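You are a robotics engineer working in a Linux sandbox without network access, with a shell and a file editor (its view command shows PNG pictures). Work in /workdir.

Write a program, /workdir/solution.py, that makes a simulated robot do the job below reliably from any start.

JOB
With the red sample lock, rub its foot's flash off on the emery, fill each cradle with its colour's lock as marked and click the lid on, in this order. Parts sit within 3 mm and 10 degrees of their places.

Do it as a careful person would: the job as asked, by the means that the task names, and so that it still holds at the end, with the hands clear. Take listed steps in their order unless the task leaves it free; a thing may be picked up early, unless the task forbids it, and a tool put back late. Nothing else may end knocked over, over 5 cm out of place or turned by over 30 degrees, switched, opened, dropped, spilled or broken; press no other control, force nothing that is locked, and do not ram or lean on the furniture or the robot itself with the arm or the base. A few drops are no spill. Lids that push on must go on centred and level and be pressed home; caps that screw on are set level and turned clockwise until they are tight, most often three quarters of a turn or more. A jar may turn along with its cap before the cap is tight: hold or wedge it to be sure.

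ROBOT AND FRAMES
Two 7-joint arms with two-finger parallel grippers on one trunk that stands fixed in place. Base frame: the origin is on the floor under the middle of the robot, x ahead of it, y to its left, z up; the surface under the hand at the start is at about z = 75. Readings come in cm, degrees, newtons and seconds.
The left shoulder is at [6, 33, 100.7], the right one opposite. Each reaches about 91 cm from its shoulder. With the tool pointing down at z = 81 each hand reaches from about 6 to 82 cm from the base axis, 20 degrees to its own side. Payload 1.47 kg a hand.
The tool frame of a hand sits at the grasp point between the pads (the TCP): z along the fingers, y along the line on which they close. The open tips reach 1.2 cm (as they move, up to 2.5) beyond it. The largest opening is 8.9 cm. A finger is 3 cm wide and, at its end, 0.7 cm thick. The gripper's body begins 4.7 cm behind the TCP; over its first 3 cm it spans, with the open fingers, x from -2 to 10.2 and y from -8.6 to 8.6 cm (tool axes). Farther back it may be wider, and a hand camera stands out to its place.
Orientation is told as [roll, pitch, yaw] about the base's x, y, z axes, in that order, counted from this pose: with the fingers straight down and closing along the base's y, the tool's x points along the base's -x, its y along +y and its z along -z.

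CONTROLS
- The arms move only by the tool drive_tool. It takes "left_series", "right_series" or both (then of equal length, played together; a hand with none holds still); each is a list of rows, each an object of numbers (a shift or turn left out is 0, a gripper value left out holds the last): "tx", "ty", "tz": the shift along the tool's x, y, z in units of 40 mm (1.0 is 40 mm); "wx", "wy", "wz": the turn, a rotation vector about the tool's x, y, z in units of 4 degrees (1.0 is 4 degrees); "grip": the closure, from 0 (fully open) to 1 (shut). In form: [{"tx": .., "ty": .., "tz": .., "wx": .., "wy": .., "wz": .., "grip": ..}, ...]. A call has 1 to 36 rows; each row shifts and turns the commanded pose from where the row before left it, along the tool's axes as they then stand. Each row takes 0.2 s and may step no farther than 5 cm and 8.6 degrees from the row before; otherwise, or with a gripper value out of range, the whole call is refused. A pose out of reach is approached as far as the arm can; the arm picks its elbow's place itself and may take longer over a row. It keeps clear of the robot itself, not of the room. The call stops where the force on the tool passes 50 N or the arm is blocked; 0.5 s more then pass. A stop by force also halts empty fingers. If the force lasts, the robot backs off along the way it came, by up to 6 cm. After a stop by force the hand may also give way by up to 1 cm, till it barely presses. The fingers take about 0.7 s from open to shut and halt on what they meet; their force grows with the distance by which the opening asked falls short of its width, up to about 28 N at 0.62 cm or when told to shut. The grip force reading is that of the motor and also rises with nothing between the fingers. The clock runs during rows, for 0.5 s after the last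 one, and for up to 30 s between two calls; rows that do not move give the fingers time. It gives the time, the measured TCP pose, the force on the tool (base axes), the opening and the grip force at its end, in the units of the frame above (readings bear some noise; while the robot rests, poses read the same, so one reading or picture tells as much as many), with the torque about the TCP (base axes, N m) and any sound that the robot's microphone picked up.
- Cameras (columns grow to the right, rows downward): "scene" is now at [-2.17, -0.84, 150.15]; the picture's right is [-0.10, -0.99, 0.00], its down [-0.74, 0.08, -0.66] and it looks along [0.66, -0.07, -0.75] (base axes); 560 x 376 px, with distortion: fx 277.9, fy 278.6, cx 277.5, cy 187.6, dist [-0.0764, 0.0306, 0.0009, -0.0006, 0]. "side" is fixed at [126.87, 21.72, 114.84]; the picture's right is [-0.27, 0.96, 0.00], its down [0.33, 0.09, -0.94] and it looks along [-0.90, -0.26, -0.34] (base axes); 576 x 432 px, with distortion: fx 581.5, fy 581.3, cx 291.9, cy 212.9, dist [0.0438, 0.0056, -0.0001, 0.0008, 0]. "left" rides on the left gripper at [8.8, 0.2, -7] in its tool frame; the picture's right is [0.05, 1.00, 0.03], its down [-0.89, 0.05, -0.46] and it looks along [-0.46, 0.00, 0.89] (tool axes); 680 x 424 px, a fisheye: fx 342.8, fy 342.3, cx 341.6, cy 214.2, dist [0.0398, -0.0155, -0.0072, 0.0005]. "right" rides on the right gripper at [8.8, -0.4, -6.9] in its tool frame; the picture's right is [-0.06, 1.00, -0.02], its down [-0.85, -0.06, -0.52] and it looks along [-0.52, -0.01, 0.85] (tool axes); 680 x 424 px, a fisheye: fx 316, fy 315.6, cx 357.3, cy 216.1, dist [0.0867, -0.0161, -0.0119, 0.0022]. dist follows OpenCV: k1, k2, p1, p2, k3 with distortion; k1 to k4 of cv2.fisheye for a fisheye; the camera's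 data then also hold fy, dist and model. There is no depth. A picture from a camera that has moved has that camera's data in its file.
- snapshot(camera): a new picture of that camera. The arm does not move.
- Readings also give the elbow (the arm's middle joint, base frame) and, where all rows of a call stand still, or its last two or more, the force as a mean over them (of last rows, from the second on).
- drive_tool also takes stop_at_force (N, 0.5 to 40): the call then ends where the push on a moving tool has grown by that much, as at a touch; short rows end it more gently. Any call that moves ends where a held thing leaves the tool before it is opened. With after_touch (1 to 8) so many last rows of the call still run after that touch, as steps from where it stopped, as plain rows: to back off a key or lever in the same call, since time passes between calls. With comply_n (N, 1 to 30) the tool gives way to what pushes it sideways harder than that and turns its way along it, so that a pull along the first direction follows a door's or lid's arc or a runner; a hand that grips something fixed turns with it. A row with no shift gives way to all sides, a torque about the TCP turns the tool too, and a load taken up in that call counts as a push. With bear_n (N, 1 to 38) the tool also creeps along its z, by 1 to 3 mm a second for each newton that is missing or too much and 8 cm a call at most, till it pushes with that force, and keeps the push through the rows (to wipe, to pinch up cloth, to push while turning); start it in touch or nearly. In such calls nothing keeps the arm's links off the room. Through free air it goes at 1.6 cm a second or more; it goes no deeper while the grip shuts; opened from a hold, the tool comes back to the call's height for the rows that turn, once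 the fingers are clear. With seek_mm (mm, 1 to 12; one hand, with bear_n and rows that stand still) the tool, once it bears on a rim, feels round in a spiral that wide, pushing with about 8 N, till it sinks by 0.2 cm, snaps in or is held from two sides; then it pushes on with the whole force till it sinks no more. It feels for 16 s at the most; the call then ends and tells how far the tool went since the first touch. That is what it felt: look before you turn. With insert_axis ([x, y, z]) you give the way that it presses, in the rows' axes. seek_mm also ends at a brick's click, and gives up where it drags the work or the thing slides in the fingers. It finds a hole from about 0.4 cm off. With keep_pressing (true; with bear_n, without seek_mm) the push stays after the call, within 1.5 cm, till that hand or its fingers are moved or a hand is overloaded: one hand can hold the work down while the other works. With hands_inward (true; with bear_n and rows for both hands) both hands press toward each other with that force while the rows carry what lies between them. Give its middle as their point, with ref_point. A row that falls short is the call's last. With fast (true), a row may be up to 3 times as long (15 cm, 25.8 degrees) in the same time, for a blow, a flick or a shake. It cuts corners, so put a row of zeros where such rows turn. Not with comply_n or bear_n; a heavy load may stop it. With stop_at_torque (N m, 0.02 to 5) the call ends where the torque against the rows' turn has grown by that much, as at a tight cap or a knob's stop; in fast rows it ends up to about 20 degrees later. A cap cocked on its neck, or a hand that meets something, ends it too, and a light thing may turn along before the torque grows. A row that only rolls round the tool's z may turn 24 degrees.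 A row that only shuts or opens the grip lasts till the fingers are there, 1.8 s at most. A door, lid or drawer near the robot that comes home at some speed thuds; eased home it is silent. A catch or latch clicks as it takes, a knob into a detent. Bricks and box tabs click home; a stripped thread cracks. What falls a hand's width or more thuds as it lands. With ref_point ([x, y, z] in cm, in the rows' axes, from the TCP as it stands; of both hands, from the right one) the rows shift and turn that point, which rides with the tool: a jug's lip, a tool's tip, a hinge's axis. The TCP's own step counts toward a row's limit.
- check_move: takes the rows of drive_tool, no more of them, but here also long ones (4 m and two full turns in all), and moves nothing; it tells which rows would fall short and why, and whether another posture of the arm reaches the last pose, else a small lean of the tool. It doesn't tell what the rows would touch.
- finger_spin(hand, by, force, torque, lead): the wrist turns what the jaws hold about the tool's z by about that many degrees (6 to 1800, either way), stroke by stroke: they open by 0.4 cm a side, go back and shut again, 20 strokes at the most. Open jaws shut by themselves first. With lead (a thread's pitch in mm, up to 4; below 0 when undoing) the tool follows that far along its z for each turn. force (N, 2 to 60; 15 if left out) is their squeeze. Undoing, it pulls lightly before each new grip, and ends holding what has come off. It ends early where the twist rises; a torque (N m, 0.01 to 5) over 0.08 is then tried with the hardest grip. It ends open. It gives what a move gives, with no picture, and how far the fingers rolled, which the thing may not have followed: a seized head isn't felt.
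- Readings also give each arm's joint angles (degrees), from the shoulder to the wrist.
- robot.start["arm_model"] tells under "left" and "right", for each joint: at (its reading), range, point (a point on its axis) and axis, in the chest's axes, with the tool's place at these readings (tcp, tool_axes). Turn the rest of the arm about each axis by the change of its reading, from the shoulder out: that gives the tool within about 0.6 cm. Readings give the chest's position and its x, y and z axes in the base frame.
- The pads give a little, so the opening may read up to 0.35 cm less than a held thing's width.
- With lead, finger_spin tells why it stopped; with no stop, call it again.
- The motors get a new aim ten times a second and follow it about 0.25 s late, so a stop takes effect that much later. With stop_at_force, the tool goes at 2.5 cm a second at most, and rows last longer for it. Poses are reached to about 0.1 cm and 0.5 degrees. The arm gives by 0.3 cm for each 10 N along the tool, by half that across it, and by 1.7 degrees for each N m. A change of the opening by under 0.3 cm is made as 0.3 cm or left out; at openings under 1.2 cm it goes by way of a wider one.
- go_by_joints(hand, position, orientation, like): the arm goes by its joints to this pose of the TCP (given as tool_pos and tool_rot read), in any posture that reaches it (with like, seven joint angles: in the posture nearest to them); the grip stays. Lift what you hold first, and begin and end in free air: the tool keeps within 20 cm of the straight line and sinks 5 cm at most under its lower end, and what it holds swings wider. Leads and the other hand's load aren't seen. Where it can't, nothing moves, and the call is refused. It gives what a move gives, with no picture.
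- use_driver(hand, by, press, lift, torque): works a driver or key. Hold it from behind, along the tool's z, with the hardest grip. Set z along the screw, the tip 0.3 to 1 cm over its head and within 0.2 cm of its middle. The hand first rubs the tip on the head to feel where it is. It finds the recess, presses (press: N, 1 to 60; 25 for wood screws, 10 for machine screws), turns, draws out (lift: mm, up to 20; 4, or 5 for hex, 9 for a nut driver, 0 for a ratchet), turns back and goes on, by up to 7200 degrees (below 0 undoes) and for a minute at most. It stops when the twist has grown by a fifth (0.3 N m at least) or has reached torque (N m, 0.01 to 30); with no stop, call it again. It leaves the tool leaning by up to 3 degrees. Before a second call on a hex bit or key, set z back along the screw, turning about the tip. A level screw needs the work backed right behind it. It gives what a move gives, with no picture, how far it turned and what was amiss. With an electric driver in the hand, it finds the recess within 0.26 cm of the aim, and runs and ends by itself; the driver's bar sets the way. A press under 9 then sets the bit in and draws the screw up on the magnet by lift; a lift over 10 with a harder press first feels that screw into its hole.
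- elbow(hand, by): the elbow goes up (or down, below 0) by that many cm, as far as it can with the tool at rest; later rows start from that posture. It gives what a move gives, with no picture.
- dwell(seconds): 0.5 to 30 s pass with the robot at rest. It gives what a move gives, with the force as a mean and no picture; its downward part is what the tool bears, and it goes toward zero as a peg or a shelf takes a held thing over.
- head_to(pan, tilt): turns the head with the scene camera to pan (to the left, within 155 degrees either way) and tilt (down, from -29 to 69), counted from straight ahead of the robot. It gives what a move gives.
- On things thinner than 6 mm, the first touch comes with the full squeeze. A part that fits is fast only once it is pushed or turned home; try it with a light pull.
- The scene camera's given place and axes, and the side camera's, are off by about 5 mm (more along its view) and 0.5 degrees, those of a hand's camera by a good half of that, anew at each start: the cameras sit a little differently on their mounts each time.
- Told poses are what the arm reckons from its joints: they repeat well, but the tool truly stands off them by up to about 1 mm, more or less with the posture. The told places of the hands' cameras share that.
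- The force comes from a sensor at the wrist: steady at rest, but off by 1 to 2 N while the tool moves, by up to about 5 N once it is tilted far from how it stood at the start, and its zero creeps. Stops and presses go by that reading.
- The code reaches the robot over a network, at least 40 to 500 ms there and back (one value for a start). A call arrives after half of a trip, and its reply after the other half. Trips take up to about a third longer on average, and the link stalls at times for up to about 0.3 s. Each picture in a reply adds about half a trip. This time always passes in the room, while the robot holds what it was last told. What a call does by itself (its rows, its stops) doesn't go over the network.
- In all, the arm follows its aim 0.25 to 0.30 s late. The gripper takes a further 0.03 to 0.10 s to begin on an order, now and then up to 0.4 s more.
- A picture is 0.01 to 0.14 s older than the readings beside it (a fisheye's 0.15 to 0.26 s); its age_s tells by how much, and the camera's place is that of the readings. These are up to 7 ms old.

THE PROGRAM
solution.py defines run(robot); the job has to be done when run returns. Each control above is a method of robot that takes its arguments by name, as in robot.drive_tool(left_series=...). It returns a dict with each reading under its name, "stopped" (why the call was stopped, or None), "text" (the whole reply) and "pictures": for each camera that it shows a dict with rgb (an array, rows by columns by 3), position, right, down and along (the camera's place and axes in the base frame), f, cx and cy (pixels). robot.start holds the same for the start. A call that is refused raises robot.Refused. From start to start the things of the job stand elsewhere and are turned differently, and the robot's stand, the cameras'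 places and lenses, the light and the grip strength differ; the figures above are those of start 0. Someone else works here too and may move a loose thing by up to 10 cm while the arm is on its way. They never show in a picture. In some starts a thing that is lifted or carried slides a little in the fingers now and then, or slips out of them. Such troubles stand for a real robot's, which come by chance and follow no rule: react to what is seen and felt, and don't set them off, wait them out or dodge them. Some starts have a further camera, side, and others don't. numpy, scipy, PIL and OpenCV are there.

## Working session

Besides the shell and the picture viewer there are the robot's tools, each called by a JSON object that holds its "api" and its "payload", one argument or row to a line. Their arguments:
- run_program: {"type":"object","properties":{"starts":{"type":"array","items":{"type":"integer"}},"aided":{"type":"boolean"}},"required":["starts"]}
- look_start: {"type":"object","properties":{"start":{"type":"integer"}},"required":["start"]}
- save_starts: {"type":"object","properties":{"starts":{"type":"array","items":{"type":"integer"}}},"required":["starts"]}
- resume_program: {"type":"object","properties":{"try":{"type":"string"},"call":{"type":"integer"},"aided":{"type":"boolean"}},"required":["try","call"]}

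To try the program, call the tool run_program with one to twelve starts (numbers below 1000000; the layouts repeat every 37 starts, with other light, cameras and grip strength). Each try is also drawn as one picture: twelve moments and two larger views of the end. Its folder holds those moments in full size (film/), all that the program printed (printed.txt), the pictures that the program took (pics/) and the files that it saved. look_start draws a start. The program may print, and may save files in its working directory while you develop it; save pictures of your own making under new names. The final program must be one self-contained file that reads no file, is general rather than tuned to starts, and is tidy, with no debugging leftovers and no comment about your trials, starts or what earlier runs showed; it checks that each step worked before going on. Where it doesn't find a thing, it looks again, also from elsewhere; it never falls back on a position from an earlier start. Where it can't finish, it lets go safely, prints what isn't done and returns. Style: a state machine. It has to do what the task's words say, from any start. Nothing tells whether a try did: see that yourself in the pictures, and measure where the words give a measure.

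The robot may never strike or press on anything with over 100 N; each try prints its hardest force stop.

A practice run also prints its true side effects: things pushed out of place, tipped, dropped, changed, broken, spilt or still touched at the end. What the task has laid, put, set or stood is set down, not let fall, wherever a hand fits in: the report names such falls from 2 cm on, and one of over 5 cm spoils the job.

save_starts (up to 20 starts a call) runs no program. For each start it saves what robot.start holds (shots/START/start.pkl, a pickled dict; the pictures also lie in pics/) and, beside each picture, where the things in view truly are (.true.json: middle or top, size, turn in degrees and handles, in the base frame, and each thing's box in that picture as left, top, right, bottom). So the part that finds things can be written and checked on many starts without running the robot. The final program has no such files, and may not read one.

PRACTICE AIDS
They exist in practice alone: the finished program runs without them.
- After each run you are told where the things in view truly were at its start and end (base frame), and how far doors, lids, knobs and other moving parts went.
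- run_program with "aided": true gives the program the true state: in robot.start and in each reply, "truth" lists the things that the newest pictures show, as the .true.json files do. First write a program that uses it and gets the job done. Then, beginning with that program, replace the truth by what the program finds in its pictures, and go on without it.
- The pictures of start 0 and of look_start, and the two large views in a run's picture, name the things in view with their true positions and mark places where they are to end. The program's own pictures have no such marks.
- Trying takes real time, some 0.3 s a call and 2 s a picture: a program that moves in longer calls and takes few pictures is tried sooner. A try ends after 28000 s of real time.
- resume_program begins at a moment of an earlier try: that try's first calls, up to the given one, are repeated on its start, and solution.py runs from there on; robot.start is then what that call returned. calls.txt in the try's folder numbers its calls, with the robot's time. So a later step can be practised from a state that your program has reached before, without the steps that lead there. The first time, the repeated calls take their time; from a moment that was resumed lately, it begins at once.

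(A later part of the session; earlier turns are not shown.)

```bash
cd /workdir && cat mkfinal.sh && ./mkfinal.sh && md5sum solution.py && wc solution.py && awk 'length>120' solution.py | head && python3 -m pyflakes solution.py; cat src/f_job.py
```

```text
#!/bin/sh
# final build: sources without the logging lines
cat src/*.py | grep -v '^ *log(' > solution.py
python3 -m py_compile solution.py
f4cbbb52e3e7ae47dddcd094482655a6  solution.py
 1501  8914 75859 solution.py
# ---------------------------------------------------------------- the job

class Job(Bench):
    """The state machine. Each state is a method that returns the next state."""

    def __init__(self, robot):
        super().__init__(robot)
        self.robot = robot
        self.order = None  # the cradles' colours along the plinth's +x
        self.hues = dict(HUES)
        self.origin = None  # where the held thing was taken from
        self.rubs, self.clean_looks = 0, 0
        self.filled, self.unsteady = [], []
        self.laid = {}  # for each thing put on the plinth: the arm, the origin, its place and the grasp
        self.step = self.prepare  # the state to go back to after a setback

    # ------------------------------------------------------------ finding things

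    def wide_looks(self, middle):
        """Pictures from high up: turning over one spot first, then all round it."""
        area = box((-8, 8), (-8, 8), [0]) + middle
        for yaw in (None, 90, -90, 180):
            yield self.look_at(area, 28, yaw=yaw)
        for bearing in (90, -90, 180, 135, -135, 0, 45, -45):
            yield self.look_at(area + turn('z', bearing) @ [15, 0, 0], 35)

    def loose_locks(self, view):
        """The locks in this view that lie on the table round the plinth, or have fallen on the emery."""
        def on_emery(place):
            return 'emery' in self.places and gap_to('emery', self.places['emery'], place[:3]) == 0

        locks = [lock for lock in spot_locks(view, self.table) if not on_emery(lock[1])]
        if self.worktop is not None:
            locks += [lock for lock in spot_locks(view, self.table + SIZES['emery'][2]) if on_emery(lock[1])]
        return [(hue, place) for hue, place in locks if 0 < gap_to('plinth', self.places['plinth'], place[:3]) < 30]

    def spot(self, view, name, guess):
        """A thing's rough place in this view, or None."""
        if name == 'plinth':
            readings = [reading for reading in spot_plinth(view, self.table) if self.order in (None, reading[1])]
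            return readings[0][0] if readings else None
        if name in HUES:
            loose = [colour for colour in HUES if colour not in self.filled]
            alike = [place for hue, place in self.loose_locks(view) if abs(wrap(hue - self.hues[name])) < 25
                     and name == min(loose, key=lambda colour: abs(wrap(hue - self.hues[colour])))]
            return min(alike, key=lambda place: np.linalg.norm(place[:3] - guess), default=None)
        place, score = spot_block(view, self.table, name, self.places['plinth'])
        log('block', name, place, score)
        return place if score > 0.6 else None

    def shape_of(self, name):
        if name == 'plinth':
            return plinth_shape(self.order, self.filled)
        if name in HUES:
            return lock_shape(MIXES[name])
        return lid_shape() if name == 'lid' else emery_shape()

    def refine(self, view, name, rough):
        """A thing's exact place in a close view, or None if its outline isn't there."""
        if name in HUES:
            place, support = fit_lock(view, name, rough)
            log('lock', name, place, support, necking(view, place))
            return place if support > 0.36 and 0.09 < necking(view, place) < 0.45 else None
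        if self.order is None:
            return rough
        place, support = fit_shape(view, self.shape_of(name), rough, (14, 8, 5, 3, 2), name == 'plinth')
        log('fit', name, place, support)
        return place if support > 0.35 else None

    def locate(self, name):
        """Find a thing anew from close by, looking round from farther off while it isn't there."""
        guess = self.places.get(name, self.places.get('plinth', self.centre))[:3]
        wide, yaws = self.wide_looks(guess), itertools.cycle((None, None, 90, -90, 180, 45, -135))
        before = self.places.get(name)
        for _ in range(20):
            if before is None:
                view = next(wide, None)
                if view is None:
                    break
            else:
                points = footprint(name, before, 5)
                points += np.sign(points - before[:3]) * 0.8 + UP * SIZES[name][2] / 2
                distance = {'lid': 23, 'emery': 23, 'plinth': 12 if self.order else 20}.get(name, 12)
                view = self.look_at(points, distance, yaw=next(yaws))
            found = self.spot(view, name, guess)
            settled = found is not None and before is not None and np.linalg.norm((found - before)[:2]) < 2.5
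            if settled:
                found = self.refine(view, name, found)
            before = found
            if found is not None:
                self.places[name] = found
                if settled:
                    return view
            elif name != 'plinth':  # the other things are sought round its last known place
                self.places.pop(name, None)
        raise Setback(f'the {name} is not to be seen')

    def read_plinth(self):
        """Read the cradles' colours and the marked side, and take the table's height from the plinth."""
        view = self.locate('plinth')
        (other, _), (place, order) = sorted(spot_plinth(view, self.table), key=lambda row: lettering(view, row[0]))[-2:]
        marked = lettering(view, place) > 2 * lettering(view, other)
        log('letters', lettering(view, place), lettering(view, other), order)
        place, support = fit_shape(view, plinth_shape(order, []), place, (14, 8, 5, 3, 2), True)
        if not marked or support < 0.4:
            self.look_at(place[None, :3], 20, yaw=heading(self.arm.axes[:, 1]))
            raise Setback("the plinth's marks can't be read")
        self.places['plinth'], self.order, self.table = place, order, place[2]

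    def find_locks(self):
        """Look round until five locks are seen, and tell their colours from each other."""
        seen = []
        for view in self.wide_looks((self.centre + self.places['plinth'][:3]) / 2):
            seen += [(hue, place) for hue, place in self.loose_locks(view)
                     if all(np.linalg.norm((place - other)[:2]) > 1.5 for _, other in seen)]
            for name in {'emery', 'lid'} - set(self.places):
                found = self.spot(view, name, None)
                if found is not None:
                    self.places[name] = found
            misses = wrap(np.subtract.outer(list(HUES.values()), [hue for hue, _ in seen]))
            colours, matches = linear_sum_assignment(misses ** 2)
            if (np.abs(misses[colours, matches]) < (16, 16, 20, 35, 35)[:len(colours)]).sum() == len(HUES):
                for colour, match in zip(HUES, matches):
                    self.hues[colour], self.places[colour] = seen[match]
                log('hues', list(self.hues.values()), len(seen))
                return
        raise Setback('not all locks are to be seen')

    # ------------------------------------------------------------ handling

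    def refit(self, view, name):
        """In a view from just over a thing, make sure that it is still there and refine its place."""
        before = self.places[name]
        place, support = fit_shape(view, self.shape_of(name), before, free_height=name == 'plinth')
        log('second', name, place - before, support)
        if support < 0.3 or np.linalg.norm((place - before)[:3]) > 0.8:
            raise Setback(f'the {name} is no longer where it was')
        self.places[name] = place
        return place

    def take(self, name, goal_costs):
        """Take a thing so that it can be brought to its goal, shifting it first if need be."""
        for _ in range(3):
            self.locate(name)
            arm, grasp, stopover = self.route(name, goal_costs)
            log('route', name, arm.side, grasp, stopover)
            offset, axes, _ = (column[grasp] for column in grasps_for(name))
            self.use(arm)
            self.hover(name, self.places[name], offset, axes)
            self.origin = self.refit(arm.look(), name)
            self.grip(name, self.origin, offset, axes)
            arm.rise(HOVER)
            self.check_hold()
            if stopover is None:
                return grasp
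            self.set_down(stopover)
        raise Setback(f'no good grasp of the {name}')

    def leave_on_plinth(self):
        self.laid[self.held[0]] = self.arm, self.origin, self.held_place(), *self.held[1:]
        self.let_go()

    def take_back(self, name):
        """Grip a thing that does not sit right as it was left, so that it can be put on anew."""
        arm, self.origin, place, *grasp = self.laid[name]
        self.use(arm)
        self.hover(name, place, *grasp)
        if name in HUES:  # so narrow, the fingertips land on the cradle's walls
            place = self.cradle(name) + [0, 0, 0.35, 0]
            arm.open_to(1.35)
        self.grip(name, place, *grasp)
        self.filled = [colour for colour in self.filled if colour != name]
        raise Setback(f'the {name} did not sit right')

    def rub_pose(self, arm):
        """The best pose with the red lock's foot on the emery, the stroke that fits there, and the cost."""
        offset, axes, _ = (column[0] for column in grasps_for('red'))
        foot = axes.T @ ([LOCK_DRUMS[0][0], 0, LOCK_RADIUS] - offset)
        emery = self.places['emery']
        spots = box((-4.9, -4.2, -2.1, 0, 2.1, 4.2, 4.9), (-2.4, -1.7, 0, 1.7, 2.4), range(0, 360, 8))
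        axes = turn('z', spots[:, 2:]) @ downward(0, RUB_TILT)
        spots[:, 2] = SIZES['emery'][2] + 0.1
        ways = np.abs(axes[..., 1] @ turn('z', emery[3]))[:, :2] + 1e-6
        leeway = np.array(SIZES['emery'][:2]) / 2 - 0.8 - np.abs(spots[:, :2])
        strokes = np.minimum((leeway / ways).min(1), STROKE)
        positions = to_world(emery, spots) - axes @ foot
        costs = self.rate(arm, positions, axes, 1.05, 0.2, ('red',))[0]
        costs += 3 * (STROKE - strokes) + np.linalg.norm(spots[:, :2], axis=1) / 6 + 10 * (leeway.min(1) < 0.5)
        costs[strokes < 1] = np.inf  # too short to cut
        aside = axes[..., 1] * strokes[:, None]
        for shift in (aside, -aside, UP * 2 - axes[..., 2] * 7):
            costs[~arm.chain.inverse(positions + shift, axes)[1]] = np.inf
        best = costs.argmin()
        return positions[best], axes[best], strokes[best], costs[best]

    def strokes(self, length, brisk):
        """Rows to and fro along the tool's y. The hand keeps its bearing to the shoulder, so that
        the wrist stays quiet and the push even."""
        arm = self.arm
        outward = (arm.position - arm.chain.shoulder) * [1, 1, 0]
        swing = math.degrees(np.cross(outward, arm.axes[:, 1])[2] / (outward @ outward))
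        count = (2 if length > 1.4 else 1) * (1 if brisk else 2)
        step = np.r_[0, 1, 0, arm.axes[2] * swing] * length / count
        return [row_of(step * way) for way in np.repeat((1, -1, -1, 1), count)] * (8 // count)

    def in_cradle(self, colour, view):
        """Whether a lock lies in its cradle; where this view leaves doubt, as seen from right over it."""
        depth, ahead = find_neck(view, self.cradle(colour))
        log('seated', colour, depth, ahead)
        if depth > 0.2 and abs(ahead) < 0.22:
            return True
        for yaw in (None, *(self.cradle(colour)[3] + np.array([90, -90, 180]))):
            view = self.look_at(footprint(colour, self.cradle(colour)), 12, yaw=yaw)
            self.refit(view, 'plinth')
            depth, ahead = find_neck(view, self.cradle(colour))
            log('seated2', colour, depth, ahead)
            if depth > 0.12 and abs(ahead) < 0.22:
                return True
            if depth > 0.25:  # it rests on the cradle's end wall
                self.take_back(colour)
        return False

    def lid_grasp(self, view):
        """The grasp of the held lid as it is now: it may have slid along, slid down or swung in the fingers."""
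        expected, (_, offset, axes) = self.held_place(), self.held
        for sunk in np.arange(0, 1.85, 0.1):
            place, support = fit_shape(view, lid_shape(), expected - [0, 0, sunk, 0], (14, 6, 3, 2))
            if support > 0.33:
                log('inhand', to_local(expected, place[:3]), place[3] - expected[3], support)
                slide, swing = to_local(expected, place[:3]) * [1, 0, 1], turn('z', 0.8 * (expected[3] - place[3]))
                return swing @ (offset - slide * (np.abs(slide) > [0.2, 0, 0])), swing @ axes
        raise Setback('the lid has turned in the fingers')

    def try_on(self, goal):
        """Lower the held lid to its goal. If it stays high, feel how high the plinth's rim is, then try
        places close round the goal. Tells whether the lid has sunk over the rim."""
        heights, plinth = [], self.places['plinth']
        nearby = sorted(itertools.product((0, 0.13, -0.13), repeat=2), key=np.linalg.norm)
        for x, y in ((0, 0), (0.4, 0.4), *nearby, (0, 0)):
            if heights:
                self.arm.move(self.arm.position + UP * 0.8, step=0.1)
            place = np.r_[to_world(plinth, [x, y, LID_HOME]), goal[3]]
            heights.append(self.lower(place, heights[-1] + 0.8 if heights else 1.8))
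            log('lid', heights[-1], x, y, to_local(plinth, self.held_place()[:3])[:2], wrap(self.held_place()[3] - goal[3]))
            if heights[0] > 1.2:
                raise Setback('something is under the lid')
            if heights[-1] < max(0.27, max(heights) - 0.3):
                return True
        return False

    def feel(self, point, yaw):
        """Touch down on a point with the shut fingertips; gives how high over it they met something."""
        options = list(itertools.product(range(0, 360, 30), (0, 15, -15, 30, 45)))
        axes = np.array([downward(yaw + swing, tilt) for swing, tilt in options])
        positions = np.array([point - each @ [-1.5 * np.sign(tilt), 0, tip_length(0)]
                              for each, (_, tilt) in zip(axes, options)])

        def plan(arm):
            costs, joints = self.rate(arm, positions + UP, axes, 0, 1.5)
            costs += [abs(wrap(swing, 180)) / 30 + abs(tilt) / 20 for swing, tilt in options]
            best = (costs + np.abs(joints - arm.joints).max(1)).argmin()
            return positions[best], axes[best], costs[best]

        position, orientation = self.hand_over(plan)
        gap = max(2, self.table + HOVER - point[2])
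        self.arm.open_to(0)
        self.travel(position + UP * gap, orientation)
        self.arm.touch(gap + 0.9)
        return self.arm.position[2] - position[2]

    def pat(self, place, aside=0.0):
        """Touch the back of the lock at this place, rolling it by moving the fingertips aside."""
        height = self.feel(to_world(place, [-0.3, -aside / 2, 2 * LOCK_RADIUS]), place[3])
        arm = self.arm
        log('pat', aside, height, wrap(heading(arm.axes[:, 1]) - place[3] - 90, 180), arm.axes[2, 0])
        if abs(height) > 0.35:
            raise Setback('a lock does not lie in its cradle')
        if aside:
            arm.bear([{}] * 5 + arm.rows([(arm.position + turn('z', place[3])[:, 1] * aside, arm.axes)], 0.05), 2.5)
        arm.move(arm.position + UP * 0.6, step=0.06)

    # ------------------------------------------------------------ states

    def prepare(self):
        for arm in self.arms.values():
            self.park(arm)
        self.centre = spot_work(self.robot.snapshot(camera='scene')['pictures']['scene']) * NEAR_SIDE
        log('centre', self.centre)
        return self.survey

    def survey(self):
        self.use(self.arms['left' if self.centre[1] > -18 else 'right'])
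        self.read_plinth()
        self.centre = self.places['plinth'][:3] * NEAR_SIDE
        self.find_locks()
        for name in ('lid', 'emery'):
            if name not in self.places:
                self.locate(name)
        self.worktop = np.vstack([footprint(name, place) for name, place in self.places.items()])
        for place in self.free_places('red')[:1]:
            height = self.feel(place[:3], 0)
            log('table', self.table, height)
            self.arm.rise(HOVER)
            if abs(height) > 0.45 + 0.1 * self.setbacks:
                raise Setback('what the fingers met is not the table')
            self.table += height
        for place in self.places.values():
            place[2] = self.table
        return self.rub

    def rub(self):
        self.locate('emery')
        only_first = np.r_[-9, np.full(len(grasps_for('red')[2]) - 1, np.inf)]
        plans = {arm: self.rub_pose(arm) for arm in self.arms.values()}
        self.take('red', lambda arm: only_first + plans[arm][3])
        arm = self.arm
        position, axes, stroke, _ = plans[arm]
        self.travel(position + UP * 2 - axes[:, 2] * 7, axes)
        self.refit(arm.look(), 'emery')
        arm.move(position + UP * 3, axes)
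        self.check_hold()
        log('rubq', np.degrees(arm.joints), self.room(arm, arm.joints[None], arm.width).min(), stroke, to_local(self.places['emery'], position))
        log('shift', held_shift(arm.last_view, *self.held))
        arm.approach(position + UP * 0.8, axes)
        if not arm.touch(1.4, 2):
            raise Setback('the emery is not under the lock')
        log('rubtouch', arm.position - position)
        contact, brisk = arm.position[2], False
        for batch in range(12):
            arm.bear(self.strokes(stroke, brisk), RUB_FORCE)
            log('rub', arm.position[2] - contact, arm.force)
            self.check_hold()
            sunk = contact - arm.position[2]
            if sunk > 0.45:  # the lock has crept back; the fingers would rub next
                break
            brisk = batch >= 2 and sunk < 0.22  # brisk strokes settle a foot that doesn't lie flat yet
        arm.rise(3)
        self.rubs += 1
        self.set_down(self.origin)
        return self.inspect

    def inspect(self):
        """Look at the foot. A last trace of flash is hard to see, so a clean foot gets one more rub."""
        self.locate('red')
        place = self.places['red']
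        swing = (0, 0, 20, -20)[(self.rubs - self.clean_looks - 1) % 4]  # a lamp's sheen moves with the view
        sight = turn('z', place[3] + swing) @ [0.77, 0, -0.64]
        view = self.look_at(footprint('red', place) + UP * LOCK_RADIUS, 12, sight)
        place, _ = fit_shape(view, self.shape_of('red'), place)
        log('flash', flash_left(view, place), _, to_local(place, view.origin))
        self.clean_looks = self.clean_looks + 1 if flash_left(view, place) < 0.08 else 0
        if self.clean_looks == 2:
            return self.review
        if self.rubs < 10:
            return self.rub
        print("The red lock's foot still shows a pale spot after long rubbing.")
        return self.review

    def review(self):
        """Find the plinth anew, and see which locks do lie in their cradles."""
        view = self.locate('plinth')
        for colour in self.filled:
            if not self.in_cradle(colour, view):
                self.filled.remove(colour)
                raise Setback(f'the {colour} lock is not in its cradle')
        if len(self.filled) < len(HUES):
            return self.fill
        return self.steady if self.unsteady else self.cover

    def cradle(self, colour):
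        plinth, place = self.places['plinth'], seat(self.order.index(colour))
        return np.r_[to_world(plinth, place[:3]), plinth[3] + place[3]]

    def fill(self):
        colour = min(sorted(set(HUES) - set(self.filled)), key=lambda each: np.linalg.norm(
            self.places.get(each, self.centre)[:3] - self.arm.chain.shoulder))
        sideways = np.abs(grasps_for(colour)[1][1:, 2, 1]) > 0.01  # such a lean is only for the edge of reach
        unfit = np.r_[np.inf, 20 * sideways]
        self.take(colour, lambda arm: self.grasp_costs(arm, colour, self.cradle(colour), 'plinth') + unfit)
        _, offset, axes = self.held
        goal = self.cradle(colour)
        self.carry(np.r_[to_world(goal, [-1.5 * np.sign(axes[0, 0]), 0, 0]), goal[3]], HOVER - SEAT)
        self.refit(self.arm.look(), 'plinth')
        shift = held_shift(self.arm.last_view, colour, offset, axes)
        log('shift1', shift)
        if abs(shift) > 0.45:
            raise Setback(f'the {colour} lock has slid in the fingers')
        self.held = colour, offset - [shift, 0, 0], axes
        goal = self.cradle(colour)
        height = self.lower(goal, 1.2)
        self.arm.settle(*pose_at(goal + [0, 0, height + 0.1, 0], *self.held[1:]))
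        log('placed', colour, height)
        log('look', self.arm.look().width)
        self.leave_on_plinth()
        self.filled.append(colour)
        self.unsteady = list(self.order)
        return self.review

    def steady(self):
        """Roll each lock back until its slot is on top, and bring it to rest with a light touch."""
        while self.unsteady:
            colour = self.unsteady.pop()
            for tolerance in (0.09, 0.11, 0.11, 0.13, 0.13):
                self.refit(self.look_at(footprint(colour, self.cradle(colour)), 12), 'plinth')
                offset = slot_offset(self.arm.last_view, self.cradle(colour))
                log('slot', colour, offset)
                if abs(offset) < tolerance:
                    break
                self.pat(self.cradle(colour), np.clip(-2 * offset, -0.4, 0.4))
            self.pat(self.cradle(colour))
        return self.review

    def cover(self):
        def goals():
            return [self.places['plinth'] + [0, 0, LID_HOME, flip] for flip in (0, 180)]

        def costs(arm):
            return np.array([self.grasp_costs(arm, 'lid', goal, 'plinth') for goal in goals()])

        index = self.take('lid', lambda arm: costs(arm).min(0))
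        arm = self.arm
        goal = goals()[costs(arm)[:, index].argmin()]
        self.carry(goal, HOVER + SAG - LID_HOME)
        self.held = 'lid', *self.lid_grasp(arm.look())
        arm.sounds.clear()
        if not self.try_on(goal):
            arm.bear([{}] * 4, 4, seek_mm=3)
            log('seek', to_local(goal, self.held_place()[:3]))
        self.leave_on_plinth()
        return self.press

    def press(self):
        """Press the lid home once it lies low and level; else it is lifted off for another try."""
        place = self.laid['lid'][2]
        top = np.r_[place[:2], self.places['plinth'][2] + LID_HOME + SIZES['lid'][2], place[3]]
        for x in (0, -5, 5):
            height = self.feel(to_world(top, [x, 0, 0]), top[3])
            arm = self.arm
            log('lidtop', height)
            if abs(height - 0.05) > 0.23 + 0.08 * self.setbacks:
                break
            for force in (10, 16, 24, 31, 38):
                arm.bear([{}] * 8, force, comply_n=2)  # a sideways push would jolt the plinth
                log('press', force, arm.sounds, arm.force)
                if 'snap' in arm.sounds:
                    arm.rise(HOVER)
                    return self.finish
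            arm.rise(2)
        arm.rise(HOVER)
        self.step = self.cover
        self.take_back('lid')

    def recover(self):
        """Get the hand free and see anew how things stand, then take up the step that failed."""
        if self.arm:
            if self.held and self.held[0] == 'lid' and not self.holding():
                self.step = self.salvage
            self.arm.rise(max(self.table + 7 - self.arm.position[2], 1))
            self.free_hand()
            if self.setbacks == 3:
                self.arm.calibrated = False
                self.calibrate()
            if 'lid' in self.places and self.step != self.salvage:
                self.locate('lid')
        return self.review if self.step in (self.fill, self.steady, self.cover) else self.step

    def salvage(self):
        """Find the lid after a fall; if it lies on the plinth, lift it off and put it on the table."""
        plinth = self.places['plinth']
        views = itertools.islice(self.wide_looks(self.places.get('lid', plinth)[:3]), 4)
        place, score = max((spot_block(view, self.table + height, 'lid', plinth)
                            for view in views for height in (0, 1.3)), key=lambda find: find[1])
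        log('fallen', place, score)
        if score < 0.5:
            raise Setback('the fallen lid is not to be seen')
        place[2] = self.table
        self.places['lid'] = place
        height, lean = resting_pose(place, plinth)
        log('fallen', height, Rotation.from_matrix(lean).as_rotvec(degrees=True))
        if height > 0.1:
            offsets, axes, costs = grasps_for('lid')
            offsets += UP * 0.8  # the fingertips stay over the locks
            leaning = offsets @ lean.T + UP * height, lean @ axes
            costs += self.rate(self.arm, *pose_at(place, *leaning), WIDE, 0.5, ('lid',))[0]
            if self.origin is not None:
                costs += self.grasp_costs(self.arm, 'lid', self.origin)
            best = costs.argmin()
            if costs[best] == np.inf:
                raise Setback('no way to lift the lid off the plinth')
            self.hover('lid', place, leaning[0][best], leaning[1][best])
            self.grip('lid', place, leaning[0][best], leaning[1][best])
            self.held = 'lid', offsets[best], axes[best]
            self.arm.rise(HOVER)
            self.check_hold()
            self.free_hand()
        return self.review

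    def free_hand(self):
        """Put the held thing back where it came from or, if that has failed, on a free spot."""
        if self.holding():
            name, *grasp = self.held
            places = self.free_places(name) if self.origin is None else [self.origin]
            self.origin = None
            if not places:
                raise Setback(f'no room for the {name}')
            poses = map(np.array, zip(*(pose_at(place, *grasp) for place in places)))
            self.set_down(places[self.rate(self.arm, *poses, self.arm.width, 0.5)[0].argmin()])
        elif self.held:
            self.places[self.held[0]] = np.r_[self.held_place()[:2], self.table, self.held_place()[3]]
            self.held = None
        self.arm.open_to(NARROW)

    def give_up(self):
        undone = [] if self.clean_looks else ["rubbing the red lock's flash off"]
        undone += [f'filling the {colour} cradle' for colour in HUES if colour not in self.filled]
        print('Not done:', ', '.join(undone + ['clicking the lid on']))
        return self.finish

    def finish(self):
        if self.holding():
            self.arm.touch(self.held_place()[2] - self.table + 0.3)
            self.let_go()
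        if self.arm:
            self.park(self.arm)

    def run(self):
        state, patience = self.prepare, 25
        while state:
            if state != self.recover:
                self.step = state
            try:
                following = state()
                if state not in (self.recover, self.review, self.cover):
                    self.setbacks = 0
                state = following
            except (Setback, self.robot.Refused) as trouble:
                print(f'{state.__name__}: {trouble}')
                log('SETBACK', state.__name__, trouble)
                self.setbacks, patience = self.setbacks + 1, patience - 1
                if state == self.finish:
                    return
                state = self.recover if self.setbacks < 6 and patience > 0 else self.give_up


def run(robot):
    Job(robot).run()
python3.13: No module named pyflakes
```

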